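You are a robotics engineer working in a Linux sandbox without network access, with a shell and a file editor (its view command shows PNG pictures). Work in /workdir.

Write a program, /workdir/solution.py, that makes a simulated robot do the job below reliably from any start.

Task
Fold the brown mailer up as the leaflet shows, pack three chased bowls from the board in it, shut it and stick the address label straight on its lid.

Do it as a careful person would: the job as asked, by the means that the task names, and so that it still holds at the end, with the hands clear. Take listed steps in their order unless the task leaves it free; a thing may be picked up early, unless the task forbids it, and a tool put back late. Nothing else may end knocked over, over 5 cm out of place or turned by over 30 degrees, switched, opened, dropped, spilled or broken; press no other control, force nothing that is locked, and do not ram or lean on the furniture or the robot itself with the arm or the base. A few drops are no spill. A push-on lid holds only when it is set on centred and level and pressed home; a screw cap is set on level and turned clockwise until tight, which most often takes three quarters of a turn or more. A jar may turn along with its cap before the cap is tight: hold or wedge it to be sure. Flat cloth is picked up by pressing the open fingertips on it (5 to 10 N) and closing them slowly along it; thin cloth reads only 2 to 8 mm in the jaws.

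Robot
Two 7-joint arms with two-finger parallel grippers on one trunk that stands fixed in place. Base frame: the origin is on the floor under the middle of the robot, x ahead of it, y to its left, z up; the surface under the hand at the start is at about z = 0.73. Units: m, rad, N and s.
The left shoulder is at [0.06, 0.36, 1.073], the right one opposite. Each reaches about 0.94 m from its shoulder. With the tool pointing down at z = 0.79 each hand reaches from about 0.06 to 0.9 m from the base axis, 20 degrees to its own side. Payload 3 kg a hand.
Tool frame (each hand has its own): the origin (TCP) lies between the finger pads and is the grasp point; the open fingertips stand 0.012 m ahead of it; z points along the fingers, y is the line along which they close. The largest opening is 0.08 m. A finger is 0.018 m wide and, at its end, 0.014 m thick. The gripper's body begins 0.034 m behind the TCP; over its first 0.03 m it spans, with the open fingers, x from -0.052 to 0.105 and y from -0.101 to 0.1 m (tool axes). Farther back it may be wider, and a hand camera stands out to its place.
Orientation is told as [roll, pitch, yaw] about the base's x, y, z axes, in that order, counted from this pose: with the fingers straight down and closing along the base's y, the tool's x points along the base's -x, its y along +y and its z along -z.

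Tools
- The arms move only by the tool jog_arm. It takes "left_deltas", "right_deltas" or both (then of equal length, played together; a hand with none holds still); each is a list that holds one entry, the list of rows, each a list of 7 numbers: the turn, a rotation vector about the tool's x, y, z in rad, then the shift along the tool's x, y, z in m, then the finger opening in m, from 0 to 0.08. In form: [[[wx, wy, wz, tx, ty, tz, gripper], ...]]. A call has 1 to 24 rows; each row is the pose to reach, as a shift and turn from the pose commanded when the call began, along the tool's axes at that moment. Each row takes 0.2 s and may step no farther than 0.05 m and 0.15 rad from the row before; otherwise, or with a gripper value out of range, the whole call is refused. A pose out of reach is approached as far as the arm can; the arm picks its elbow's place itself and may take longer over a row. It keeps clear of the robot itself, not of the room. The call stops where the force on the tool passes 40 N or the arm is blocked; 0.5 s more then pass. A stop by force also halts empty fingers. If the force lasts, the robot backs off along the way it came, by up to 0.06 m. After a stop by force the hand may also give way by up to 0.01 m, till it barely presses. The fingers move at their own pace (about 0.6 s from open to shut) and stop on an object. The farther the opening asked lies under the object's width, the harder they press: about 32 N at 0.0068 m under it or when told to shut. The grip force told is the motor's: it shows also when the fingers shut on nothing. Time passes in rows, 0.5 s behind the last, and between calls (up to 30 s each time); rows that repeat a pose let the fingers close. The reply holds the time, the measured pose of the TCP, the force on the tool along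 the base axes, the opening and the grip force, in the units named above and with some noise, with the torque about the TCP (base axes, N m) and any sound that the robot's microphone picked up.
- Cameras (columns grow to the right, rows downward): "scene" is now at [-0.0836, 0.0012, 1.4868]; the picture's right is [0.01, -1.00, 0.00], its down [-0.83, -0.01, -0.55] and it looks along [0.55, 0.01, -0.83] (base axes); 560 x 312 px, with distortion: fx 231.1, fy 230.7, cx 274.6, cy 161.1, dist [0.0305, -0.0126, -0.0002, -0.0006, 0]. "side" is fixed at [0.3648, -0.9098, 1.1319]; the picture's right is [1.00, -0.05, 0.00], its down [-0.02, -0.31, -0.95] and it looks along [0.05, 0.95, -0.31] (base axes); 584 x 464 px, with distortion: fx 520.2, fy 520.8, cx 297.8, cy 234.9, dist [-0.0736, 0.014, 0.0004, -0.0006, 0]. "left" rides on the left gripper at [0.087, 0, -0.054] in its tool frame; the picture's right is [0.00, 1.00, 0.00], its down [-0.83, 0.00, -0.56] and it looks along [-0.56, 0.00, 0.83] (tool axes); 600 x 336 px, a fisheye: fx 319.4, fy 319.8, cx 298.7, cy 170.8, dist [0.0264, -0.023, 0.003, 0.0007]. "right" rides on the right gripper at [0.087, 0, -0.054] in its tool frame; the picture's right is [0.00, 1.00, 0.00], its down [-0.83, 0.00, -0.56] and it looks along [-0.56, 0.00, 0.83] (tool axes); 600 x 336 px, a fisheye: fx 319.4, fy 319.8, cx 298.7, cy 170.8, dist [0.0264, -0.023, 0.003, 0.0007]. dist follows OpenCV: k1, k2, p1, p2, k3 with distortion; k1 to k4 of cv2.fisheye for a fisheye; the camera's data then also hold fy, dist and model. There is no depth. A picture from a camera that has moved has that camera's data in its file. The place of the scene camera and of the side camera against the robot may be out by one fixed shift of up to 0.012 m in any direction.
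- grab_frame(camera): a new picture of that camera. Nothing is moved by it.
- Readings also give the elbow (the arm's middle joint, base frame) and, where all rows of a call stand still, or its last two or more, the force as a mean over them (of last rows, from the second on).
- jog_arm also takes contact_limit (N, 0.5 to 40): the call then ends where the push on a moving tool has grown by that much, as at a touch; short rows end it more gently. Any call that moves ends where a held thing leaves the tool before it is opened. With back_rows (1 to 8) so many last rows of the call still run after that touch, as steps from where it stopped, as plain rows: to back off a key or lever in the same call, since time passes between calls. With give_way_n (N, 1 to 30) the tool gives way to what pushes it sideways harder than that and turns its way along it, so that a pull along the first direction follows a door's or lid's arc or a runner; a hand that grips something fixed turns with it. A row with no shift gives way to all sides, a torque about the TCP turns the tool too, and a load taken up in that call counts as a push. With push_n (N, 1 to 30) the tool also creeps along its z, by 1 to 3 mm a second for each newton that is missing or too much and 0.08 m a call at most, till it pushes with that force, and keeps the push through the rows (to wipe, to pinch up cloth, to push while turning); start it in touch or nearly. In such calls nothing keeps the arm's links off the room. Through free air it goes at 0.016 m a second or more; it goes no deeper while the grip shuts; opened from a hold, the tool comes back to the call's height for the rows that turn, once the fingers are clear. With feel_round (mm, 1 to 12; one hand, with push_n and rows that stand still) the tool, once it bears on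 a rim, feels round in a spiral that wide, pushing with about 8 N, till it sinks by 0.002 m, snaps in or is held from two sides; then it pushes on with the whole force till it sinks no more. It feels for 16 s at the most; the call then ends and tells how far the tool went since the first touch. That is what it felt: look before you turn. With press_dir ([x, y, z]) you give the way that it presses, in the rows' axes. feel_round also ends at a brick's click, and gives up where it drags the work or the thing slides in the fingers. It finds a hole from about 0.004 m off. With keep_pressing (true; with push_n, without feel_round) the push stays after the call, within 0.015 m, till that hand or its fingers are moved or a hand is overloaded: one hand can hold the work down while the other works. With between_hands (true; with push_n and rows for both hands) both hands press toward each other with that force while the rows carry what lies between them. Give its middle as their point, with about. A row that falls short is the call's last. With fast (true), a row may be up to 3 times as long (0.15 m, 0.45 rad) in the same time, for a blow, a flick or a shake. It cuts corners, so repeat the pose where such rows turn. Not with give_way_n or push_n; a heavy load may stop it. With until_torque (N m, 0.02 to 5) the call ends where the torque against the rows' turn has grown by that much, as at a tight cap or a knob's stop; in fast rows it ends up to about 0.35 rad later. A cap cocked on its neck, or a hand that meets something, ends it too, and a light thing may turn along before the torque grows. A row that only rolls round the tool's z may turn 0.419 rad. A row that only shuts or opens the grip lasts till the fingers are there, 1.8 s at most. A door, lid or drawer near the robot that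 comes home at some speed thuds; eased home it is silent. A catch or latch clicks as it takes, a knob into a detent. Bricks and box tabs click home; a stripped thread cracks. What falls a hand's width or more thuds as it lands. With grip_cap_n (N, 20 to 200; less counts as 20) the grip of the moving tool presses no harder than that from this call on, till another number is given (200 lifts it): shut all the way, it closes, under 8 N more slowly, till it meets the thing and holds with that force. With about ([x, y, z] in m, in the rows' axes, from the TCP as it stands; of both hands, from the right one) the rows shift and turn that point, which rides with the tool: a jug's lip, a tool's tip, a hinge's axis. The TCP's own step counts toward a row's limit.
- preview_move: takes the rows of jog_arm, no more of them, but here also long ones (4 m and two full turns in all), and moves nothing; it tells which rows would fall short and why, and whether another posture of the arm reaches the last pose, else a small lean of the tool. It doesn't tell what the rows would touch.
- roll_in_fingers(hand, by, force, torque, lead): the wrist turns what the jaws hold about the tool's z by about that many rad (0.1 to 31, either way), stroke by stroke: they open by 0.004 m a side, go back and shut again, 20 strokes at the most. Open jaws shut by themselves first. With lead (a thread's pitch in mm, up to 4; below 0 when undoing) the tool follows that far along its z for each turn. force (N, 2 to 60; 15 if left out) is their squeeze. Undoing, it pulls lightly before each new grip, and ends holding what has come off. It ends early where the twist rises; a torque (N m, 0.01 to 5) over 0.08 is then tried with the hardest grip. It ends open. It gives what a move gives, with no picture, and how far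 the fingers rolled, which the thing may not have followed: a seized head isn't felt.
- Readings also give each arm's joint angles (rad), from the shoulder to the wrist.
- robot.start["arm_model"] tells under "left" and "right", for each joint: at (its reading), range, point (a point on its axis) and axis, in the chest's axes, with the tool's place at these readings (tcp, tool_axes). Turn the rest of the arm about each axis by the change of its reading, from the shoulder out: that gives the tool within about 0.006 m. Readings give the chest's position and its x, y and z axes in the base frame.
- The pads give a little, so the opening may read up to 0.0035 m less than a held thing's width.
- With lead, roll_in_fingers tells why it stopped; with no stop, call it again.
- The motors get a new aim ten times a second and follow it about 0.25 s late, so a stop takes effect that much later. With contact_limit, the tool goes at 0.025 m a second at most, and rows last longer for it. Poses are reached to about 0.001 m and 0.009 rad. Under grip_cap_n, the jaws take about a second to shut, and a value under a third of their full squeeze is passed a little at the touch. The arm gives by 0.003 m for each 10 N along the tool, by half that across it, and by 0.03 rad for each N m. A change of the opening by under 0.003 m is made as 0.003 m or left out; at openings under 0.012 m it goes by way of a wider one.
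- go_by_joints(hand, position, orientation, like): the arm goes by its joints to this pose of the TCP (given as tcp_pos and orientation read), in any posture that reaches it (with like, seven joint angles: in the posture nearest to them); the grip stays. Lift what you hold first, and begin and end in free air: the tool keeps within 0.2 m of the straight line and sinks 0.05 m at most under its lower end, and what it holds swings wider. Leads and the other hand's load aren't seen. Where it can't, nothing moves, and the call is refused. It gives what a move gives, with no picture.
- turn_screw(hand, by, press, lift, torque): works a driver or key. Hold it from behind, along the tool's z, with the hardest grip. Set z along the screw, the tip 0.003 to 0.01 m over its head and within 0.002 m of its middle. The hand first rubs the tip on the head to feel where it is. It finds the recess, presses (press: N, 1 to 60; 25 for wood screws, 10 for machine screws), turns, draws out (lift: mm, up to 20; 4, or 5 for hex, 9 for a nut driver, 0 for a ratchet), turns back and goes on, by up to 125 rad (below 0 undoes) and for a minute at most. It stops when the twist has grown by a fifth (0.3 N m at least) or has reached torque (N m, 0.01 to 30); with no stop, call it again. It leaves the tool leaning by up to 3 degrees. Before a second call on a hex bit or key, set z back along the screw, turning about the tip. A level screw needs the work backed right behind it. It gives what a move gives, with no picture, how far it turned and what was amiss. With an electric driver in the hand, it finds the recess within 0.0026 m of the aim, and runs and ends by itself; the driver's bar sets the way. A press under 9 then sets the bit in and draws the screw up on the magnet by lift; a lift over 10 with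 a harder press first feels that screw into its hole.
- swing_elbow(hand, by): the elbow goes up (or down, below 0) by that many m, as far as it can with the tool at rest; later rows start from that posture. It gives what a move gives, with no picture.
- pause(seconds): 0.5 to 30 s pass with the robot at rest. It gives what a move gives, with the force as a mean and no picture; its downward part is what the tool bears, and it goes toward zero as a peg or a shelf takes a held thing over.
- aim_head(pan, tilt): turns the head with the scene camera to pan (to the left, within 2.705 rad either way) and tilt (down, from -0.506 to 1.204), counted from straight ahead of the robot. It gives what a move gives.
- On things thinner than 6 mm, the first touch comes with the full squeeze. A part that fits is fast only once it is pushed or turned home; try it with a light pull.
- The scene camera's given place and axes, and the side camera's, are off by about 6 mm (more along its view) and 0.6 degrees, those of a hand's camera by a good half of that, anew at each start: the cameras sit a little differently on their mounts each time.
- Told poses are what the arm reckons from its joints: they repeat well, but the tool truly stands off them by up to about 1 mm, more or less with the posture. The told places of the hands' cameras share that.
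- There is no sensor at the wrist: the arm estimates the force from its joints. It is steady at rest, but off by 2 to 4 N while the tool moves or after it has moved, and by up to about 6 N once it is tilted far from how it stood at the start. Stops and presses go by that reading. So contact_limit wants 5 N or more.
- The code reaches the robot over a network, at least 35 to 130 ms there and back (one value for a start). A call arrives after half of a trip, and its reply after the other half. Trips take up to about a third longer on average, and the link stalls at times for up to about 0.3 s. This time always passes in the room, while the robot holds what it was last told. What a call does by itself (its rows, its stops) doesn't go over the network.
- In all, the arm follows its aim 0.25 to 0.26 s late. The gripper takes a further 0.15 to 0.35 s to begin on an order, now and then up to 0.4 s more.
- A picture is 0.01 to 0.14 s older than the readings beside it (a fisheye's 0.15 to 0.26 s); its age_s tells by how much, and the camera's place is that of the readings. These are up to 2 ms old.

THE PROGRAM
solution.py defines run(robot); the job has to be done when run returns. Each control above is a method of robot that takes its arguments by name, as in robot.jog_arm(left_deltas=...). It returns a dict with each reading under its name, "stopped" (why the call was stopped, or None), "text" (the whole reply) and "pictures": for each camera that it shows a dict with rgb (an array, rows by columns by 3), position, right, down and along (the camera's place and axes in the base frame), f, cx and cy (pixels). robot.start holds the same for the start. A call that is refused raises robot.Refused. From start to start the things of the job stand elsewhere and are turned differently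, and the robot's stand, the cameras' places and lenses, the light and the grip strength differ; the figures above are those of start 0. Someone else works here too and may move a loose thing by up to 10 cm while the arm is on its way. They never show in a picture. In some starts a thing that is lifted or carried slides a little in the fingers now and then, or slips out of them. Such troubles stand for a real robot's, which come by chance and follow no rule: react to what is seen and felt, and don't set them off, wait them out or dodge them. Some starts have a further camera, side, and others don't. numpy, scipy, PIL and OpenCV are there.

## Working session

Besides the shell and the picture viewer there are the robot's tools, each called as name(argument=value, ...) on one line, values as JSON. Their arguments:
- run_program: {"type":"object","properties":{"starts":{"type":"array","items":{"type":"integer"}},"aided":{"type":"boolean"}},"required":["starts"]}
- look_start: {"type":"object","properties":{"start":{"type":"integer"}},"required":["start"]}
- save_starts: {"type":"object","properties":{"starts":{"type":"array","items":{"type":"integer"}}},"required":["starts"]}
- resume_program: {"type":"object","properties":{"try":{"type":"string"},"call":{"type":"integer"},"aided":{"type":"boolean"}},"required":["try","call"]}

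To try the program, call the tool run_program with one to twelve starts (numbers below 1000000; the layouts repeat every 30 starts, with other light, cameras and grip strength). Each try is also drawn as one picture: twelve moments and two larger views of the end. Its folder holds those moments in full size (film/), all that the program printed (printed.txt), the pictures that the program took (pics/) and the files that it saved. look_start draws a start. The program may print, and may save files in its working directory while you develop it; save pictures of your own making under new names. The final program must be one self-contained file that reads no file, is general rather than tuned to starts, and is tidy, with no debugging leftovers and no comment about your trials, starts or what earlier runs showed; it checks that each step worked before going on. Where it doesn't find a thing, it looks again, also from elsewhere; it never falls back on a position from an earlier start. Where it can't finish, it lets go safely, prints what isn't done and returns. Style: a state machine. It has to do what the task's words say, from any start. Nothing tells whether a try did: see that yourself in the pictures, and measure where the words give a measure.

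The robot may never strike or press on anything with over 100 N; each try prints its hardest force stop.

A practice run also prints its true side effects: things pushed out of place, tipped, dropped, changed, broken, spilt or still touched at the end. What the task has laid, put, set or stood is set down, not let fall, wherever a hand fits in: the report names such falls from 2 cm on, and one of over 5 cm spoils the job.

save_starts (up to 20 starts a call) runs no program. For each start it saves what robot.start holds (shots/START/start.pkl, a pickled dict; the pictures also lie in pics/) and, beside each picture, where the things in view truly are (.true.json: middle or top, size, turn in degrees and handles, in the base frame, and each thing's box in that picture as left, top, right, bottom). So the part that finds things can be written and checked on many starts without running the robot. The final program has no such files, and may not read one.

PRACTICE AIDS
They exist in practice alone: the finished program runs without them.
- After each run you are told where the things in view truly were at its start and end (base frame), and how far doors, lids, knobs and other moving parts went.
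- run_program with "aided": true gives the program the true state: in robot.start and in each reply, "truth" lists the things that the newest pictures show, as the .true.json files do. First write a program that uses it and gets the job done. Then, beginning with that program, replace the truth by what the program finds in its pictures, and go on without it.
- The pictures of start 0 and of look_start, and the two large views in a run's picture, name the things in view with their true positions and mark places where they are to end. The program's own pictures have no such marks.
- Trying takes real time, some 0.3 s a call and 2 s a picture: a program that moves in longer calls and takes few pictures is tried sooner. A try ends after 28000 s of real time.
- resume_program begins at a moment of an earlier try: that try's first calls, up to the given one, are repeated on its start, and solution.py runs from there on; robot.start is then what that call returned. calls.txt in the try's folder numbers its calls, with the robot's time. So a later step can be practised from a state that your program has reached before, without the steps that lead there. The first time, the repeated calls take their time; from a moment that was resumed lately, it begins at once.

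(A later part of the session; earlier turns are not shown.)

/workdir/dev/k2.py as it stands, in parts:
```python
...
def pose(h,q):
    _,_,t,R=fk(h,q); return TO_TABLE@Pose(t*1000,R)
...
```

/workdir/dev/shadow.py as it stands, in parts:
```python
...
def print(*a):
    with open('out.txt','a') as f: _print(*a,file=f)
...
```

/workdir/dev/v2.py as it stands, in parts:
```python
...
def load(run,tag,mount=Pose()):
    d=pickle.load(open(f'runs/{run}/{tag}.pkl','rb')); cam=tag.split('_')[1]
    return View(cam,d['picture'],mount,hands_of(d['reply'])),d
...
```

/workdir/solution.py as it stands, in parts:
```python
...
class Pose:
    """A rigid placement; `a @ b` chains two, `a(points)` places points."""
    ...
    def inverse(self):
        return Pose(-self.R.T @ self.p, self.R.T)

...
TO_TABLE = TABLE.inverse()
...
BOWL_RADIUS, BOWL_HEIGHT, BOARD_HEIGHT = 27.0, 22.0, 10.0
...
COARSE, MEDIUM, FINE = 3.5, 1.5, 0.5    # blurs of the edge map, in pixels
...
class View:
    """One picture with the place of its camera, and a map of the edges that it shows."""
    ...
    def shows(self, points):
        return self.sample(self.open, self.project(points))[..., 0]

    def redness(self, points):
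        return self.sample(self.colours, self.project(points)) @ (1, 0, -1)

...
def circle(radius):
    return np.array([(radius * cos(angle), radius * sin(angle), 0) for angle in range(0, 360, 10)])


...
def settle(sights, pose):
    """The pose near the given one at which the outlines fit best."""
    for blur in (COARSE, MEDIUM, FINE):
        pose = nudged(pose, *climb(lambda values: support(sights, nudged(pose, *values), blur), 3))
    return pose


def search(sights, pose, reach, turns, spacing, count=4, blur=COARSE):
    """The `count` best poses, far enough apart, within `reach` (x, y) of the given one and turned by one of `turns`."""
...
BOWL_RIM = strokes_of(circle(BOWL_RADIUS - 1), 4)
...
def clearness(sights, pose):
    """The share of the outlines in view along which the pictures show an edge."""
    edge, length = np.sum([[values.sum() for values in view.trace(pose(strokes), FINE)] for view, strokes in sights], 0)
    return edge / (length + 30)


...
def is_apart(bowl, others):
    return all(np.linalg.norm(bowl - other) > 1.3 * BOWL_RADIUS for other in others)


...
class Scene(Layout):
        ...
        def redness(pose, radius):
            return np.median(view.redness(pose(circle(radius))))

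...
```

View /workdir/v/s159.png

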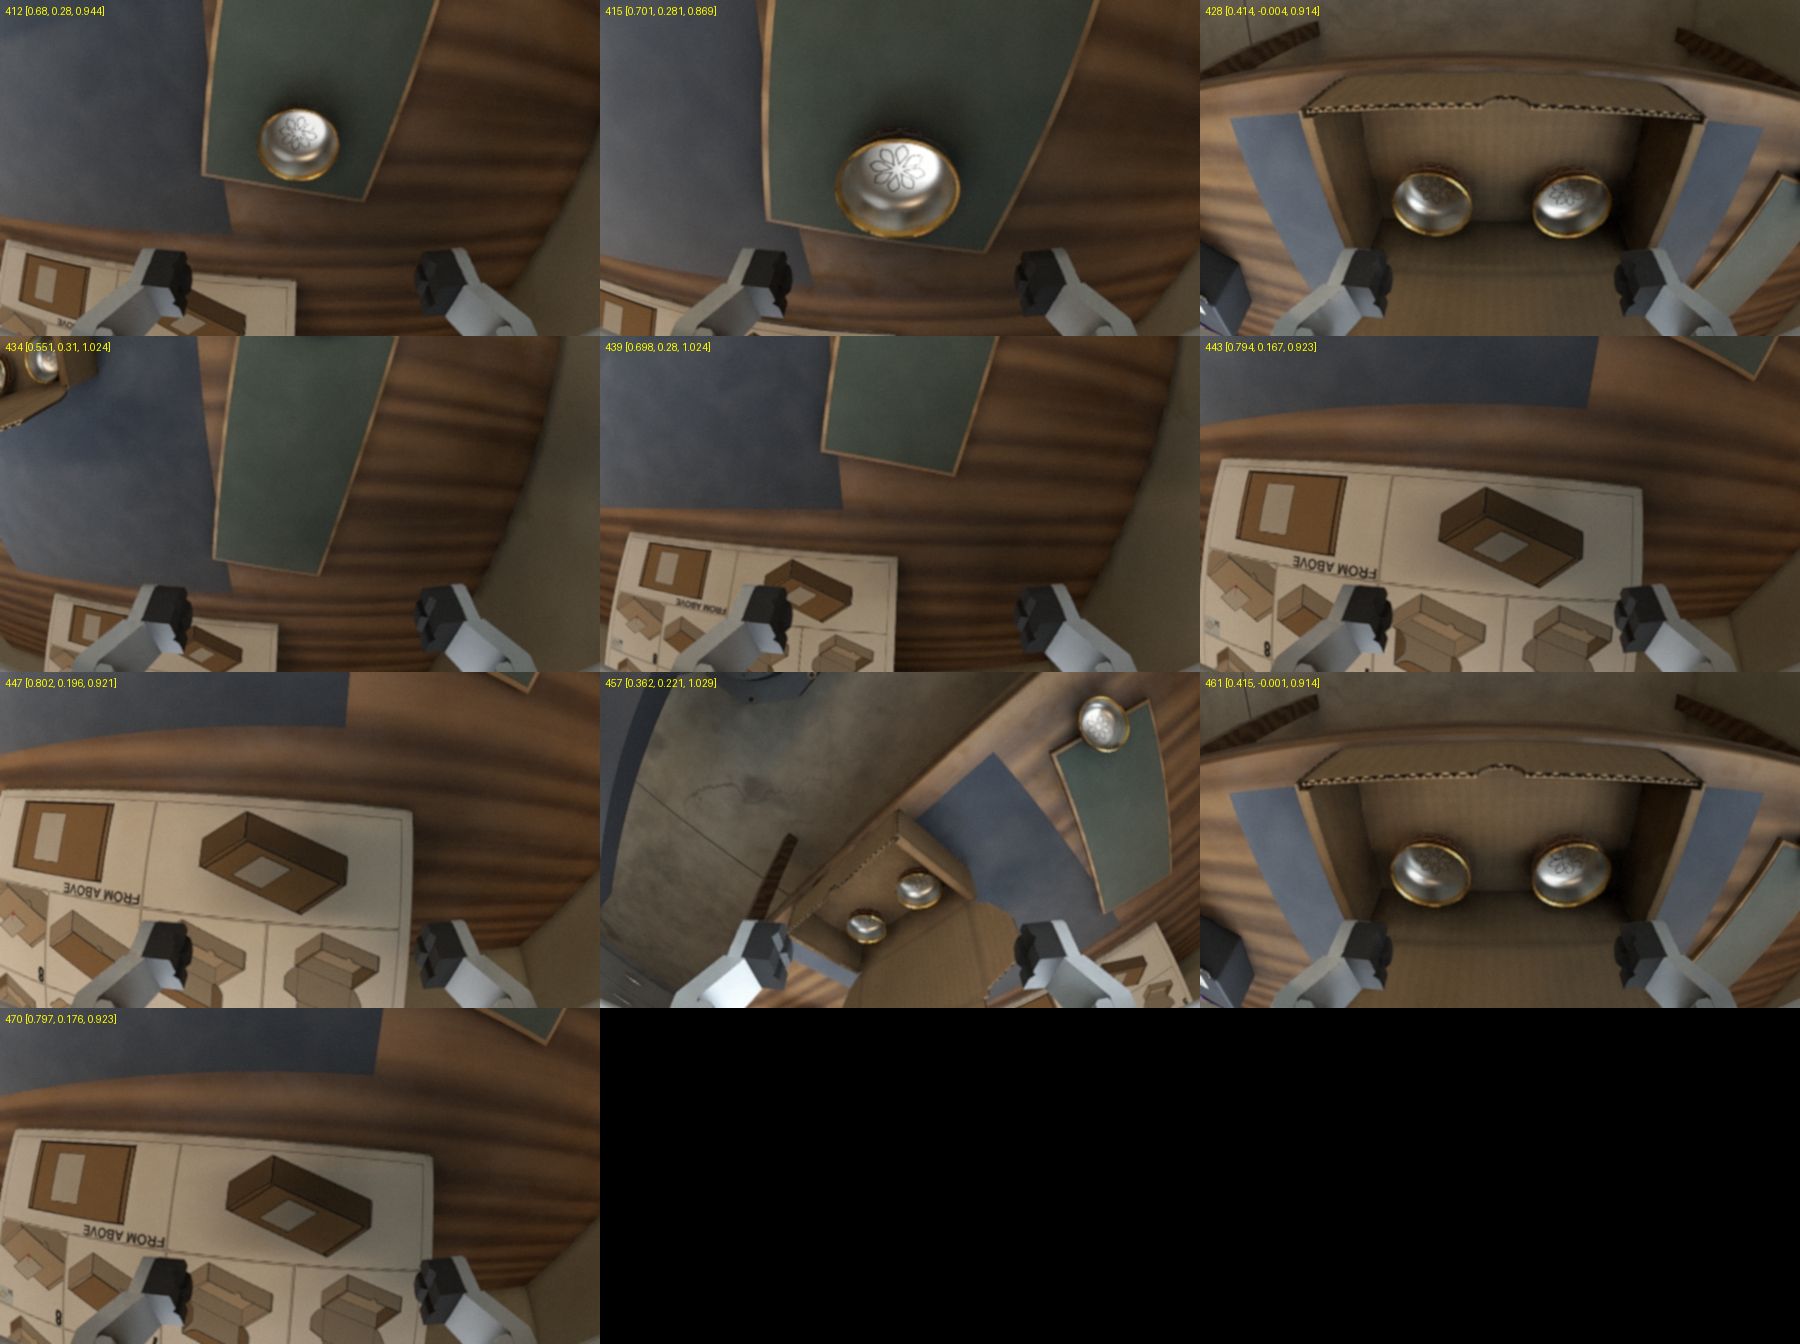

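```bash
cd /workdir && sed -n 1,60p src/d_scene.py; sed -n 150,186p src/d_scene.py; sed -n 36,60p src/b_arms.py; grep -n "^class View" -A75 src/d_view.py; grep -n "BOWL" src/d_layout.py; cat runs/119_start159/pics/439_left.json
```

```text
# ---------------------------------------------------------------- seeing

MOUNT_PLAY = vec(2, 2, 5, 0.35, 0.35, 0.35)     # how far a hand's camera may sit off its told place and axes
CLEARLY_SEEN = 0.5                              # share of an outline along which edges must run
BOWL_RIM = strokes_of(circle(BOWL_RADIUS - 1), 4)
BOWL_SEATS = [vec(0, y, BOWL_HEIGHT) for y in (-95, 0, 95)]
LADEN_BOARD = np.vstack([strokes_of(rectangle(BOARD), 4)] + [BOWL_RIM + seat for seat in BOWL_SEATS])
TRAVEL = {"front": (0, 125), "back": (0, 110), "lid": (0, 92), "tuck": (0, 125),
          "ear": (-60, 115), "outer": (0, 90), "top": (0, 90), "wing": (0, 110)}
LABEL_RIM = strokes_of(rectangle(LABEL), 3)


def clearness(sights, pose):
    """The share of the outlines in view along which the pictures show an edge."""
    edge, length = np.sum([[values.sum() for values in view.trace(pose(strokes), FINE)] for view, strokes in sights], 0)
    return edge / (length + 30)


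def likeliest(sights, near, reach, turns, spacing, blur=COARSE):
    """The best pose within reach for outlines that are each paired with a view."""
    poses = [settle(sights, pose) for pose in [near] + search(sights, near, reach, turns, spacing, blur=blur)]
    return max(poses, key=lambda pose: support(sights, pose, FINE))


def locate(sights, *where):
    """The likeliest pose, or None if the pictures do not bear it out."""
    best = likeliest(sights, *where)
    return best if clearness(sights, best) > CLEARLY_SEEN else None


def is_apart(bowl, others):
    return all(np.linalg.norm(bowl - other) > 1.3 * BOWL_RADIUS for other in others)


def in_all(views, strokes):
    return [(view, strokes) for view in views]


class Scene(Layout):
    """Keeps the layout up to date from pictures."""

    def __init__(self, arms):
        super().__init__()
        self.arms, self.outline = arms, Outline()
        self.mounts = {camera: Pose() for camera in ("scene", *HAND.values())}

    def view(self, camera):
        picture = self.arms.robot.grab_frame(camera=camera)["pictures"][camera]
        return View(camera, picture, self.mounts[camera], self.arms.hands.values())

    def views(self, *sides):
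        self.arms.wait(0.5)
        return [self.view(HAND[side]) for side in sides]

    def sights(self, views, angles, box=None):
        to_box = (box or self.box).inverse()
        return [(view, self.outline.seen_from(to_box(view.pose.p), angles)) for view in views]

        seen = clearness(self.sights(views, angles, box), box) > CLEARLY_SEEN
        if seen:
            self.box = box
            self.angles.update(angles)
        return seen

    def refit(self, views, creases, box, reaches):
        """Fits the creases one by one and then the pose, once for each reach. Returns merit, pose and angles."""
        def merit(angles, blur):
            surprise = sum(np.log1p(abs(angles[names[0]] - self.angles[names[0]]) / 3) for names in creases)
            return support(self.sights(views, angles, box), box, blur) - 10 * surprise

        def variants(names, reach, step):
            values = np.clip(angles[names[0]] + np.arange(-reach, reach + 1, step), *TRAVEL[names[0].split()[-1]])
            return [{**angles, **dict.fromkeys(names, value)} for value in np.unique(values)]

        angles = self.angles
        for reach in reaches:
            for names in creases:
                angles = max(variants(names, reach, 3), key=lambda angles: merit(angles, MEDIUM))
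                angles = max(variants(names, 3, 1), key=lambda angles: merit(angles, FINE))
            box = settle(self.sights(views, angles, box), box)
        return merit(angles, FINE), box, angles

    def bowls_in(self, view, middle, reach):
        """The middles of golden rims with silver inside them, within reach of `middle` and at its height."""
        def redness(pose, radius):
            return np.median(view.redness(pose(circle(radius))))

        sights, rims = [(view, BOWL_RIM)], []
        poses = [settle(sights, pose) for pose in search(sights, Pose(middle), reach, [0], 4, 10, MEDIUM)]
        for pose in sorted(poses, key=lambda pose: -clearness(sights, pose)):
            golden = max(redness(pose, 25), redness(pose, 26)) > redness(pose, 14) + 0.15
            if golden and clearness(sights, pose) > CLEARLY_SEEN and is_apart(pose.p, rims):
                rims.append(pose.p)
        return rims

    return [Pose(a.p + s * (b.p - a.p),
                 Rotation.from_rotvec(lean_a + s * (lean_b - lean_a)).as_matrix()
                 @ attitude(side, heading_a + s * (heading_b - heading_a))) for s in shares]


def clear_of_shoulder(side, point):
    """The point, moved ahead if need be so that the elbow does not fold up to its stop."""
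    x, y, z = point
    return vec(x, max(y, SHOULDER[1] + np.sqrt(max(340 ** 2 - (side * x - SHOULDER[0]) ** 2, 240 ** 2))), z)


def upright_or_leaning(side, point):
    """The pose of a hand over the point; near the shoulder its wrist leans ahead, to spare the elbow its stop."""
    short = clear_of_shoulder(side, point)[1] - point[1] - 15
    return place(point, attitude(side, -90, np.clip(short / 3.8, 0, 25), 90), (0, 0, 0))


def turn_size(a, b):
    return np.degrees(Rotation.from_matrix(a.R.T @ b.R).magnitude())


class Hand:
    """What one hand was last told (aim, opening) and what it last reported."""

    def __init__(self, side, start):
10:class View:
11-    """One picture with the place of its camera, and a map of the edges that it shows."""
12-
13-    def __init__(self, camera, picture, mount, hands):
14-        self.camera, self.picture = camera, picture
15-        axes = np.column_stack([picture[axis] for axis in ("right", "down", "along")])
16-        self.told = TO_TABLE @ Pose(1000 * np.array(picture["position"]), axes)
17-        self.pose = self.told @ mount
18-        self.colours = cv2.GaussianBlur(np.log(np.float32(picture["rgb"]) + 12), (0, 0), 0.7)
19-        self.open = self.unblocked(hands)
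20-        self.edges = self.edge_maps(self.colours)
21-
22-    def edge_maps(self, image):
23-        dx, dy = (cv2.Sobel(image, -1, *order, scale=1 / 8) for order in ((1, 0), (0, 1)))
24-        xx, xy, yy = (dx * dx).sum(2), (dx * dy).sum(2), (dy * dy).sum(2)
25-        energy = cv2.GaussianBlur(xx + yy, (0, 0), 2) + FAINT_EDGE ** 2
26-        edges = np.dstack([(yy - xx) / energy, -2 * xy / energy, np.ones_like(xx)]) * self.open[..., None]
27-        return {blur: cv2.GaussianBlur(edges, (0, 0), blur) for blur in (COARSE, MEDIUM, FINE)}
28-
29-    def of_white(self):
30-        """The same view with nothing but the edges of white paper, whose print is wiped out."""
31-        blue = cv2.morphologyEx(self.colours[..., 2], cv2.MORPH_CLOSE, np.ones((5, 5)))
32-        paper = np.clip(blue - np.median(self.colours[..., 2][self.open > 0]), 0.5, 1.0)
33-        view = copy.copy(self)
34-        view.edges = self.edge_maps(np.dstack([paper] * 3))
35-        return view
36-
37-    def about(self, frame):
38-        """The same view, for things that are placed in this frame."""
39-        view = copy.copy(self)
40-        view.pose = frame.inverse() @ self.pose
41-        return view
42-
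43-    def unblocked(self, hands):
44-        """The part of the picture that the grippers leave open."""
45-        mask = np.ones(self.colours.shape[:2], np.uint8)
46-        corners = np.array(list(np.ndindex(3, 3, 3))) / 2
47-        for hand in hands:
48-            for low, high in hand_boxes(hand.width)[:6 if hand.name == self.camera else None]:
49-                points = hand.pose(low - 2 + corners * (high - low + 4))
50-                points = points[self.pose.inverse()(points)[:, 2] > 5]
51-                if len(points):
52-                    cv2.fillConvexPoly(mask, cv2.convexHull(np.int32(self.project(points))), 0)
53-        return np.float32(cv2.erode(mask, np.ones((7, 7))))
54-
55-    def project(self, points):
56-        local, lens = self.pose.inverse()(points), self.picture["dist"]
57-        x, y, z = local[..., 0], local[..., 1], local[..., 2]
58-        if self.picture["model"] == "fisheye":
59-            radius = np.hypot(x, y) + 1e-9
60-            angle = np.minimum(np.arctan2(radius, z), 1.4)
61-            scale = angle * np.polyval([*lens[::-1], 1], angle ** 2) / radius
62-            x, y = x * scale, y * scale
63-        else:
64-            x, y = (np.clip(value / np.maximum(z, 1), -2, 2) for value in (x, y))
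65-            r2 = np.minimum(x * x + y * y, 3)
66-            scale = np.polyval([lens[4], lens[1], lens[0], 1], r2)
67-            x, y = (x * scale + 2 * lens[2] * x * y + lens[3] * (r2 + 2 * x * x),
68-                    y * scale + 2 * lens[3] * x * y + lens[2] * (r2 + 2 * y * y))
69-        return np.stack([self.picture["f"] * x + self.picture["cx"], self.picture["fy"] * y + self.picture["cy"]], -1)
70-
71-    def sample(self, image, pixels):
72-        rows = np.float32(pixels).reshape(-1, pixels.shape[-2], 2)
73-        values = [cv2.remap(image, rows[n:n + 30000], None, cv2.INTER_LINEAR) for n in range(0, len(rows), 30000)]
74-        return np.concatenate(values).reshape(*pixels.shape[:-1], -1)
75-
76-    def shows(self, points):
77-        return self.sample(self.open, self.project(points))[..., 0]
78-
79-    def redness(self, points):
80-        return self.sample(self.colours, self.project(points)) @ (1, 0, -1)
81-
82-    def trace(self, strokes, blur):
83-        """For short strokes (pairs of points): how strongly an edge runs along each, and how much of it is in view."""
84-        first, last = self.project(strokes[..., 0, :]), self.project(strokes[..., 1, :])
85-        x, y = np.moveaxis(last - first, -1, 0)
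8:BOWL_RADIUS, BOWL_HEIGHT, BOARD_HEIGHT = 27.0, 22.0, 10.0
51:        bowls = [(flat(*bowl[:2]), vec(BOWL_RADIUS, BOWL_RADIUS)) for bowl in self.loose]
{"position": [0.6981, 0.28, 1.0241], "right": [0.001, 1.0, -0.0042], "down": [0.8276, 0.0016, 0.5613], "along": [0.5613, -0.0041, -0.8276], "f": 319.4, "cx": 298.7, "cy": 170.8, "fy": 319.8, "dist": [0.0264, -0.023, 0.003, 0.0007], "model": "fisheye", "age_s": 0.225}
```

```bash
cd /workdir && sed -n 1,140p src/e_job.py; ls dev
```

```text
# ---------------------------------------------------------------- the job

SAFE_HEIGHT = 235.0             # fingertips this high pass over the upright lid
HANDY_DEPTH, CRAMPED_DEPTH = 500.0, 380.0   # where the arms work best, and where the elbows run out of room
LIFTING_DEPTH = 557.0           # beyond this the right hand does not reach under the flat lid
BOWL_PLACES = [((34, -2), (56, 26)), ((-34, -2), (-56, 26)), ((0, -11), None)]    # set down at, pushed on to
LID_HELD = 93.0                 # the lid bends a little: held at this angle, the back wall stands square
TUCK_STARTED = 22               # bent this far, the tuck flap yields to a push before the lid does
TRIES = 3

State = namedtuple("State", "name action creases is_done")


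def ears(side):
    return [part(side, "back ear"), part(side, "front ear")]


class Job:
    def __init__(self, robot):
        self.arms = Arms(robot)
        self.scene = Scene(self.arms)
        self.angles = self.scene.angles
        self.go, self.travel = self.arms.go, self.arms.travel
        self.work, self.wait = self.arms.work, self.arms.wait
        self.troubles = (Failed, robot.Refused)
        self.holding, self.latched = set(), set()
        self.attempt, self.berth, self.labelled = 0, None, False

    # ---- the state machine

    def states(self):
        """In the leaflet's order: what each state does, which creases it moves and how to tell that it worked."""
        def past(angle, *creases):
            return lambda: all(self.angles[name] > angle for name in creases)

        def side_states(side):
            outer, walls = part(side, "outer"), ["front", "back"] * (side == LEFT)
            return [
                State(f"fold the {HAND[side]} ears in", lambda: self.fold_ears(side), walls + ears(side),
                      past(55, *ears(side))),
                State(f"raise the {HAND[side]} side", lambda: self.raise_side(side), walls + [outer], past(25, outer)),
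                State(f"roll the {HAND[side]} side in", lambda: self.fold_side(side), walls + [outer],
                      lambda: side in self.latched and past(78, outer)()),
            ]

        def wing_state(side):
            wing = part(side, "wing")
            return State(f"fold the {wing}", lambda: self.fold_wing(side), [wing], past(78, wing))

        front = ["front", part(LEFT, "front ear"), part(RIGHT, "front ear")]
        return [
            State("find the things", self.survey, [], lambda: self.scene.loose),
            State("lift the front wall", self.lift_front, front, lambda: self.holding or past(38, "front")()),
            State("crease the front wall", self.crease_front, front, past(88, "front")),
            State("start the back crease", self.crease_back, ["back", "front"], past(12, "back")),
            State("lift the back wall", self.lift_back, ["back"], past(33, "back")),
            State("crease the back wall", self.push_back_over, ["back", "front"], past(76, "back")),
            *side_states(LEFT),
            *side_states(RIGHT),
            State("pack the bowls", self.pack, [], lambda: len(self.scene.packed) >= 3),
            State("fold the tuck flap", self.fold_tuck, [], past(55, "tuck")),
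            wing_state(LEFT),
            wing_state(RIGHT),
            State("bend the lid forward", self.bend_lid, ["lid"], past(30, "lid")),
            State("shut the lid", self.shut, ["lid"], past(85, "lid")),
            State("stick the label on", self.stick_label, ["lid"], lambda: self.labelled),
        ]

    def run(self):
        states = self.states()
        while states and self.attempt < TRIES:
            if self.carry_out(states[0]):
                states, self.attempt = states[1:], 0
            else:
                self.attempt += 1
        if states:
            print("Not done:", "; ".join(state.name for state in states))
        self.withdraw()

    def carry_out(self, state):
        """One attempt at a state, followed by a look at what came of it."""
        print(f"{state.name}, attempt {self.attempt + 1}")
        if not (self.succeeds(self.square_up) and self.succeeds(state.action)):
            self.withdraw()
        if (self.scene.loose or self.scene.packed) and not self.succeeds(self.look, *state.creases):
            self.withdraw()
            return False
        return state.is_done()

    def succeeds(self, action, *arguments):
        try:
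            action(*arguments)
        except self.troubles as trouble:
            print(f"Trouble: {trouble}")
            return False
        return True

    def withdraw(self):
        """Backs out of the last stroke, lets go of what the hands hold or press and takes them up out of the work."""
        def lift(side):
            hand = self.arms[side]
            if side in self.holding or hand.opening < hand.width - 0.5:
                self.work({side: [hand.pose, min(hand.width + 20, 80)]}, GENTLE)
            if hand.pose.p[2] < SAFE_HEIGHT - 20:
                back = hand.pose @ Pose((0, 0, -50))
                self.go({side: [back, back.shifted(0, 0, max(SAFE_HEIGHT - back.p[2], 0))]}, 15)

        self.succeeds(self.arms.retrace)
        for side in sorted(HAND, key=lambda side: (side in self.holding, -self.arms[side].pose.p[2])):
            self.succeeds(lift, side)
        self.holding.clear()

    # ---- getting about

    @property
    def box(self):
        return self.scene.box

    @property
    def lid(self):
        """The mailer's frame, tipped along with the lid where that has been bent off upright."""
        return self.box @ hinge(vec(0, HALF_DEPTH, MID + WALL_HEIGHT), EX, self.angles["lid"])

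    def at(self, point, R):
        return self.box @ place(point, R)

    def outward(self, pose, side, x, y, z):
        """The pose shifted along the mailer's axes, x toward this side."""
        return pose.shifted(*self.box.R @ (side * x, y, z))

    def perch(self, side, farther=0):
        """Where a hand waits and looks at the mailer from."""
        x, y, _ = clear_of_shoulder(side, self.box.p + (side * (160 + farther), -110, 0))
        heading = np.degrees(np.arctan2(y - self.box.p[1] - 40, 160 + farther))
        return place((x, y, SAFE_HEIGHT + farther), attitude(side, heading))

    def rest(self, *sides):
        for side in sides:
c1.py
c2.py
c3.py
chk.py
dev.py
dev2.py
dq.py
dry.py
dry0.py
dry2.py
dry3.py
dryscene.py
e1.py
e10.py
e11.py
e12.py
e13.py
e14.py
e15.py
e16.py
e17.py
e18.py
e19.py
e2.py
e20.py
e3.py
e4.py
e5.py
e6.py
e7.py
e8.py
e9.py
e_job_old.py
ed.py
edges.py
ends.py
fake.py
final
final_v1.py
final_v2.py
gapshut.py
k2.py
kin.py
lat.py
lg.py
lg2.py
lib0.py
mk
mk2
mk3
o
o1.py
o2.py
o3.py
opt.py
opt_ear.py
r1.py
r2.py
reach21.py
res
scan.py
shadow.py
show.py
stage.py
steps.py
t1.py
t2.py
t3.py
t4.py
t5.py
t6.py
tr.py
truth.py
upto.py
v0.py
v1.py
v10.py
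v11.py
v12.py
v13.py
v14.py
v15.py
v16.py
v17.py
v2.py
v3.py
v4.py
v5.py
v6.py
v7.py
v8.py
v9.py
x1.py
x10.py
x11.py
x12.py
x13.py
x14.py
x15.py
x16.py
x16h.py
x17.py
x18.py
x2.py
x3.py
x4.py
x5.py
x6.py
x7.py
x8.py
x9.py
```

```bash
cd /workdir && cat > dev/bw.py <<'E'
import sys, json, glob, os, re
sys.path.insert(0,'/workdir')
import numpy as np
from PIL import Image
from multiprocessing import Pool
import solution as S
from solution import *
class H: pass
def view(path):
    j=json.load(open(path[:-4]+'.json')); j['rgb']=np.array(Image.open(path).convert('RGB'))
    axes=np.column_stack([j[a] for a in ('right','down','along')])
    cam=TO_TABLE@Pose(1000*np.array(j['position']),axes)
    m=Pose((87,0,-54),np.column_stack([(0,1,0),(-.829,0,-.559),(-.559,0,.829)]))
    h=H(); h.name='left'; h.width=80; h.pose=cam@m.inverse()
    return View('left',j,Pose(),[h]),j
def cands(v,middle,reach):
    def red(pose,r): return np.median(v.redness(pose(circle(r))))
    sights=[(v,BOWL_RIM)]; out=[]; rims=[]
    poses=[settle(sights,p) for p in search(sights,Pose(middle),reach,[0],4,10,MEDIUM)]
    for p in sorted(poses,key=lambda p:-clearness(sights,p)):
        g=max(red(p,25),red(p,26))-red(p,14); c=clearness(sights,p)
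        if g>0.05 and c>0.35 and is_apart(p.p,rims):
            rims.append(p.p)
            ring=np.max([v.redness(p(circle(r))) for r in (24,25,26,27)],0)
            share=np.mean(ring>red(p,14)+0.15)
            out.append((np.round(p.p).tolist(),round(float(c),2),round(float(g),2),round(float(share),2),round(float(red(p,14)),2),round(float(v.shows(p(circle(27))).mean()),2)))
    return out
def one(path):
    v,j=view(path)
    x,y,_=v.pose((0,0,v.pose.p[2]))+(0,40,0)
    return path,np.round(j['position'],3).tolist(),[cands(v,(x,y,z+BOWL_HEIGHT),(200,180)) for z in (BOARD_HEIGHT,0)]
if __name__=='__main__':
    paths=[]
    for d in sys.argv[1:]:
        for p in sorted(glob.glob(f'runs/{d}/pics/*_left.png')):
            j=json.load(open(p[:-4]+'.json'))
            n=int(os.path.basename(p).split('_')[0])
            if n>300 and j['right'][1]>0.98 and j['position'][1]>0.14: paths.append(p)
    with Pool(os.cpu_count()) as pool:
        for path,pos,(a,b) in pool.imap(one,paths):
            print(path.split('/')[1][4:],os.path.basename(path)[:3],pos,'B',a,'T',b)
E
nproc; time python3 dev/bw.py 119_start159
```

```text
2
start159 366 [0.498, 0.317, 0.944] B [([-298.0, 689.0, 32.0], 1.01, 0.52, 0.97, 0.15, 1.0), ([-320.0, 600.0, 32.0], 0.92, 0.44, 1.0, 0.11, 1.0), ([-281.0, 779.0, 32.0], 0.88, 0.48, 1.0, 0.15, 1.0)] T [([-277.0, 793.0, 22.0], 1.08, 0.38, 1.0, 0.14, 1.0), ([-298.0, 698.0, 22.0], 1.04, 0.41, 0.97, 0.12, 1.0), ([-319.0, 604.0, 22.0], 0.93, 0.38, 1.0, 0.08, 1.0), ([-286.0, 562.0, 22.0], 0.49, 0.14, 0.58, 0.01, 1.0)]
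start159 369 [0.516, 0.32, 0.869] B [([-320.0, 600.0, 32.0], 1.17, 0.55, 1.0, 0.1, 1.0), ([-299.0, 687.0, 32.0], 1.04, 0.57, 1.0, 0.15, 1.0)] T [([-319.0, 605.0, 22.0], 1.14, 0.41, 1.0, 0.1, 1.0), ([-298.0, 700.0, 22.0], 1.13, 0.39, 1.0, 0.17, 1.0)]
start159 389 [0.586, 0.3, 0.944] B [([-281.0, 782.0, 32.0], 0.96, 0.48, 1.0, 0.1, 1.0), ([-300.0, 691.0, 32.0], 0.93, 0.51, 1.0, 0.1, 1.0)] T [([-279.0, 791.0, 22.0], 1.14, 0.41, 1.0, 0.1, 1.0), ([-299.0, 696.0, 22.0], 0.95, 0.42, 1.0, 0.08, 1.0)]
start159 392 [0.609, 0.3, 0.869] B [([-279.0, 781.0, 32.0], 1.13, 0.54, 1.0, 0.18, 1.0), ([-299.0, 691.0, 32.0], 1.0, 0.65, 1.0, 0.13, 1.0), ([-305.0, 826.0, 32.0], 0.52, 0.13, 0.5, 0.03, 0.5)] T [([-279.0, 794.0, 22.0], 1.13, 0.42, 1.0, 0.19, 1.0), ([-299.0, 698.0, 22.0], 1.01, 0.41, 1.0, 0.12, 1.0), ([-303.0, 845.0, 22.0], 0.51, 0.11, 0.5, 0.19, 0.51)]
start159 412 [0.68, 0.28, 0.944] B [([-281.0, 784.0, 32.0], 0.97, 0.58, 1.0, 0.08, 1.0)] T [([-280.0, 789.0, 22.0], 0.98, 0.42, 1.0, 0.08, 1.0)]
start159 415 [0.701, 0.281, 0.869] B [([-281.0, 786.0, 32.0], 1.07, 0.61, 1.0, 0.13, 1.0)] T [([-280.0, 791.0, 22.0], 1.02, 0.41, 1.0, 0.11, 1.0)]
start159 434 [0.551, 0.31, 1.024] B [] T []
start159 439 [0.698, 0.28, 1.024] B [([-139.0, 1009.0, 32.0], 0.64, 0.16, 0.61, 0.35, 0.59)] T [([-135.0, 1021.0, 22.0], 0.62, 0.15, 0.56, 0.35, 0.58)]
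start159 443 [0.794, 0.167, 0.923] B [([-152.0, 1016.0, 32.0], 0.59, 0.36, 0.83, 0.25, 1.0)] T [([-168.0, 1039.0, 22.0], 0.62, 0.32, 0.81, 0.23, 1.0)]
start159 447 [0.802, 0.196, 0.922] B [([-148.0, 1013.0, 32.0], 0.63, 0.3, 0.81, 0.31, 1.0)] T [([-147.0, 1027.0, 22.0], 0.72, 0.29, 0.78, 0.31, 1.0), ([-189.0, 866.0, 22.0], 0.45, 0.09, 0.25, -0.09, 0.61)]
start159 470 [0.797, 0.176, 0.923] B [([-161.0, 1033.0, 32.0], 0.6, 0.18, 0.69, 0.32, 1.0)] T [([-150.0, 1028.0, 22.0], 0.65, 0.29, 0.69, 0.27, 1.0)]
real	0m16.941s
user	0m32.603s
sys	0m0.385s
```

```bash
cd /workdir && (time timeout 200 python3 dev/bw.py 117_start130 119_start131 119_start136 119_start139 119_start141 119_start148 119_start144 119_start122 119_start149 117_start133 117_start120 117_start129 > v/bw.txt) 2>&1 | grep real; python3 - <<'E'
import re,ast
good=[];bad=[]
for l in open('/workdir/v/bw.txt'):
    m=re.match(r'(\S+) (\d+) (\[.*?\]) B (\[.*\]) T (\[.*\])',l)
    B=ast.literal_eval(m[4]);T=ast.literal_eval(m[5])
    for k,L in(('B',B),('T',T)):
        for c in L:
            if c[1]>0.5 and c[2]>0.15:
                if c[1]<0.85 or c[3]<0.9 or c[2]<0.25: print(m[1],m[2],m[3],k,c)
                else: good.append(c)
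print(len(good))
E
grep -n "def travel" -A45 src/b_arms.py; grep -n "slipped" -B12 -A6 src/b_arms.py; grep -n "def is_inside" -A4 src/*.py
```

```text
real	2m19.346s
start130 441 [0.407, 0.37, 0.869] T ([-394.0, 510.0, 22.0], 0.95, 0.23, 0.78, 0.39, 1.0)
start130 461 [0.482, 0.377, 0.945] T ([-372.0, 588.0, 22.0], 0.87, 0.19, 0.78, 0.31, 1.0)
start130 465 [0.502, 0.378, 0.87] B ([-278.0, 502.0, 32.0], 0.73, 0.31, 0.61, 0.34, 0.61)
start130 465 [0.502, 0.378, 0.87] T ([-374.0, 589.0, 22.0], 0.87, 0.3, 0.69, 0.33, 1.0)
start130 484 [0.575, 0.386, 0.944] T ([-381.0, 682.0, 22.0], 0.89, 0.3, 0.89, 0.28, 1.0)
start130 487 [0.596, 0.387, 0.87] T ([-382.0, 683.0, 22.0], 0.82, 0.23, 0.69, 0.33, 1.0)
start130 507 [0.443, 0.369, 1.024] B ([-288.0, 493.0, 32.0], 0.77, 0.45, 0.78, 0.25, 1.0)
start130 507 [0.443, 0.369, 1.024] T ([-278.0, 497.0, 22.0], 0.68, 0.41, 1.0, 0.29, 1.0)
start130 511 [0.394, 0.281, 0.944] B ([-285.0, 489.0, 32.0], 0.76, 0.53, 0.86, 0.23, 1.0)
start130 511 [0.394, 0.281, 0.944] T ([-283.0, 498.0, 22.0], 0.8, 0.43, 0.97, 0.26, 1.0)
start130 514 [0.417, 0.286, 0.869] B ([-287.0, 489.0, 32.0], 0.9, 0.53, 0.81, 0.28, 1.0)
start130 514 [0.417, 0.286, 0.869] T ([-283.0, 494.0, 22.0], 0.74, 0.54, 0.92, 0.25, 1.0)
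start131 385 [0.317, 0.398, 0.87] T ([-393.0, 409.0, 22.0], 0.91, 0.26, 0.81, 0.29, 1.0)
start131 408 [0.411, 0.41, 0.869] T ([-406.0, 503.0, 22.0], 0.87, 0.26, 0.81, 0.3, 1.0)
start131 427 [0.485, 0.422, 0.944] B ([-383.0, 503.0, 32.0], 1.07, 0.47, 0.58, 0.18, 0.58)
start131 427 [0.485, 0.422, 0.944] T ([-379.0, 506.0, 22.0], 1.06, 0.34, 0.61, 0.24, 0.61)
start131 430 [0.504, 0.423, 0.868] T ([-418.0, 598.0, 22.0], 0.92, 0.34, 0.86, 0.29, 1.0)
start131 453 [0.412, 0.385, 0.87] B ([-413.0, 630.0, 32.0], 0.63, 0.19, 0.5, 0.07, 0.5)
start131 453 [0.412, 0.385, 0.87] T ([-380.0, 505.0, 22.0], 1.01, 0.36, 0.86, 0.28, 1.0)
start136 447 [0.638, 0.428, 1.024] B ([-227.0, 926.0, 32.0], 0.58, 0.26, 0.78, 0.36, 0.57)
start136 452 [0.371, 0.224, 1.014] B ([-307.0, 494.0, 32.0], 0.73, 0.23, 0.83, 0.1, 1.0)
start136 452 [0.371, 0.224, 1.014] T ([-306.0, 494.0, 22.0], 0.81, 0.4, 0.72, 0.07, 1.0)
start136 456 [0.388, 0.306, 0.944] B ([-307.0, 491.0, 32.0], 0.99, 0.34, 0.78, 0.09, 1.0)
start136 456 [0.388, 0.306, 0.944] T ([-307.0, 495.0, 22.0], 1.02, 0.34, 0.64, 0.11, 1.0)
start136 459 [0.409, 0.306, 0.869] B ([-308.0, 494.0, 32.0], 0.73, 0.34, 0.89, 0.11, 1.0)
start136 459 [0.409, 0.306, 0.869] T ([-307.0, 495.0, 22.0], 0.88, 0.33, 0.64, 0.12, 1.0)
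start139 385 [0.439, 0.318, 0.869] T ([-313.0, 530.0, 22.0], 0.9, 0.31, 0.81, 0.22, 1.0)
start139 431 [0.619, 0.38, 0.869] T ([-375.0, 710.0, 22.0], 0.93, 0.34, 0.83, 0.25, 1.0)
start139 431 [0.619, 0.38, 0.869] T ([-263.0, 780.0, 22.0], 0.55, 0.19, 0.61, 0.26, 0.44)
start148 383 [0.316, 0.429, 0.944] T ([-428.0, 428.0, 22.0], 0.82, 0.3, 1.0, 0.33, 1.0)
start148 386 [0.337, 0.43, 0.87] T ([-427.0, 431.0, 22.0], 0.88, 0.29, 0.86, 0.37, 1.0)
start148 416 [0.526, 0.412, 0.869] T ([-407.0, 619.0, 22.0], 0.84, 0.25, 0.67, 0.37, 1.0)
start148 436 [0.371, 0.425, 1.024] T ([-419.0, 431.0, 22.0], 0.83, 0.36, 0.92, 0.26, 1.0)
start148 440 [0.322, 0.419, 0.944] T ([-417.0, 430.0, 22.0], 0.81, 0.3, 1.0, 0.32, 1.0)
start148 443 [0.338, 0.42, 0.869] T ([-415.0, 430.0, 22.0], 0.88, 0.24, 0.67, 0.37, 1.0)
start144 440 [0.361, 0.354, 0.944] B ([-302.0, 648.0, 32.0], 0.82, 0.55, 1.0, 0.2, 1.0)
start144 466 [0.471, 0.326, 0.868] T ([-329.0, 511.0, 22.0], 0.86, 0.37, 0.89, 0.14, 1.0)
start122 400 [0.383, 0.441, 0.869] T ([-424.0, 569.0, 22.0], 0.84, 0.6, 1.0, 0.23, 1.0)
start149 391 [0.337, 0.396, 0.869] B ([-397.0, 426.0, 32.0], 0.83, 0.64, 1.0, 0.24, 1.0)
start149 391 [0.337, 0.396, 0.869] T ([-395.0, 432.0, 22.0], 0.82, 0.25, 0.67, 0.27, 1.0)
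start149 410 [0.401, 0.354, 0.944] T ([-354.0, 517.0, 22.0], 0.82, 0.37, 1.0, 0.19, 1.0)
start149 414 [0.422, 0.354, 0.869] T ([-353.0, 517.0, 22.0], 0.86, 0.3, 0.69, 0.24, 1.0)
start149 436 [0.506, 0.312, 0.87] B ([-313.0, 596.0, 32.0], 0.83, 0.62, 1.0, 0.23, 1.0)
start149 436 [0.506, 0.312, 0.87] T ([-311.0, 602.0, 22.0], 0.86, 0.3, 0.78, 0.22, 1.0)
start133 375 [0.415, 0.306, 0.869] T ([-309.0, 504.0, 22.0], 0.79, 0.17, 0.97, 0.33, 1.0)
start133 398 [0.508, 0.32, 0.869] T ([-321.0, 598.0, 22.0], 0.84, 0.21, 0.83, 0.36, 1.0)
start133 421 [0.603, 0.333, 0.869] T ([-334.0, 693.0, 22.0], 0.89, 0.23, 0.86, 0.36, 1.0)
start120 395 [0.314, 0.339, 0.945] B ([-339.0, 350.0, 32.0], 0.85, 0.33, 0.75, 0.23, 0.86)
start120 395 [0.314, 0.339, 0.945] T ([-391.0, 542.0, 22.0], 0.92, 0.19, 0.97, 0.28, 1.0)
start120 395 [0.314, 0.339, 0.945] T ([-364.0, 444.0, 22.0], 0.76, 0.22, 0.75, 0.25, 1.0)
start120 398 [0.277, 0.338, 0.88] B ([-364.0, 442.0, 32.0], 1.05, 0.29, 0.67, 0.3, 0.64)
start120 398 [0.277, 0.338, 0.88] T ([-343.0, 351.0, 22.0], 0.72, 0.16, 0.56, 0.22, 1.0)
start120 418 [0.336, 0.363, 0.945] T ([-390.0, 541.0, 22.0], 0.92, 0.22, 1.0, 0.25, 1.0)
start120 418 [0.336, 0.363, 0.945] T ([-362.0, 442.0, 22.0], 0.76, 0.18, 0.72, 0.23, 1.0)
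start120 421 [0.356, 0.363, 0.869] B ([-338.0, 386.0, 32.0], 1.01, 0.55, 0.89, 0.22, 0.83)
start120 421 [0.356, 0.363, 0.869] T ([-390.0, 547.0, 22.0], 0.81, 0.18, 0.78, 0.28, 1.0)
start120 425 [0.314, 0.34, 0.945] T ([-340.0, 387.0, 22.0], 0.7, 0.27, 0.75, 0.22, 1.0)
start120 448 [0.427, 0.387, 0.945] T ([-390.0, 534.0, 22.0], 0.67, 0.36, 0.83, 0.22, 1.0)
start129 407 [0.702, 0.281, 0.869] T ([-217.0, 841.0, 22.0], 0.52, 0.19, 0.58, 0.12, 0.67)
242
236:    def travel(self, side, pose, elbow=0, wrist=None):
237-        """A move through free air that leaves the arm in a known posture."""
238-        posture, self.trail = self[side].posture(pose, elbow, wrist), []
239-        if np.abs(posture - self[side].joints).max() < 0.03 or not self.swing(side, posture):
240-            self.go({side: [pose]}, 30)
241-            if np.abs(posture - self[side].joints).max() > 0.3:
242-                self.swing(side, posture)
243-
244-    def swing(self, side, posture):
245-        """Takes the arm to a posture by its joints; tells whether the robot found a way there."""
246-        hand = self[side]
247-        for joints in hand.route(hand.joints, posture):
248-            goal = TABLE @ hand.linkage(joints)[1]
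249-            orientation = Rotation.from_matrix(goal.R @ UPSIDE_DOWN).as_euler("xyz")
250-            try:
251-                reply = self.read(self.robot.go_by_joints(hand=hand.name, position=(goal.p / 1000).tolist(),
252-                                                          orientation=orientation.tolist(), like=joints.tolist()))
253-            except self.robot.Refused:
254-                return False
255-            hand.aim = hand.pose
256-            if reply["stopped"]:
257-                raise Failed(reply["stopped"])
258-        return True
259-
260-    def grip(self, side, opening):
261-        self.work({side: [opening]})
262-
263-    def seize(self, side, thing, thinnest, thickest):
264-        """Shuts the fingers on a thing; from then on every move watches that they keep it."""
265-        self.grip(side, 0)
266-        self.trail = []
267-        if not thinnest < self[side].width < thickest:
268-            raise Failed(f"the {thing} is not in the fingers")
269-        self[side].grips = True
270-
271-    def wait(self, seconds):
272-        self.read(self.robot.pause(seconds=seconds))
193-
194-    def work(self, paths, pace=10.0, bears=(OVERLOAD, SLIPPED)):
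195-        """Plays the paths at `pace` mm a row at most. The hands may be in touch with something.
196-        A few stops of the kinds that it `bears`, a jolt or card that yields to open fingers, are taken up again."""
197-        rows, setbacks = self.rows(paths, pace), 0
198-        resting = {side: [self[side].aim] for side in HAND if side not in paths}
199-        while any(rows.values()):
200-            played, trouble = self.jog({side: rows[side][:ROWS] for side in rows})
201-            rows = {side: rows[side][max(played - bool(trouble), 0):] for side in rows}
202-            for hand in self.hands.values():
203-                if hand.grips and (hand.width < 1 or f"({hand.name} hand): {SLIPPED}" in str(trouble)):
204-                    hand.grips, self.trail = False, []
205:                    raise Failed("what was held has slipped out of the fingers")
206-            if trouble:
207-                setbacks += 1
208-                if setbacks > 3 or not any(kind in trouble for kind in bears):
209-                    raise Failed(trouble)
210-                if resting:
211-                    self.jog(self.first_rows(resting))
src/d_layout.py:47:    def is_inside(self, bowl):
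src/d_layout.py-48-        return distance_to(self.box, (HALF_WIDTH, HALF_DEPTH), bowl) < -10
src/d_layout.py-49-
src/d_layout.py-50-    def obstacles(self):
src/d_layout.py-51-        bowls = [(flat(*bowl[:2]), vec(BOWL_RADIUS, BOWL_RADIUS)) for bowl in self.loose]
```

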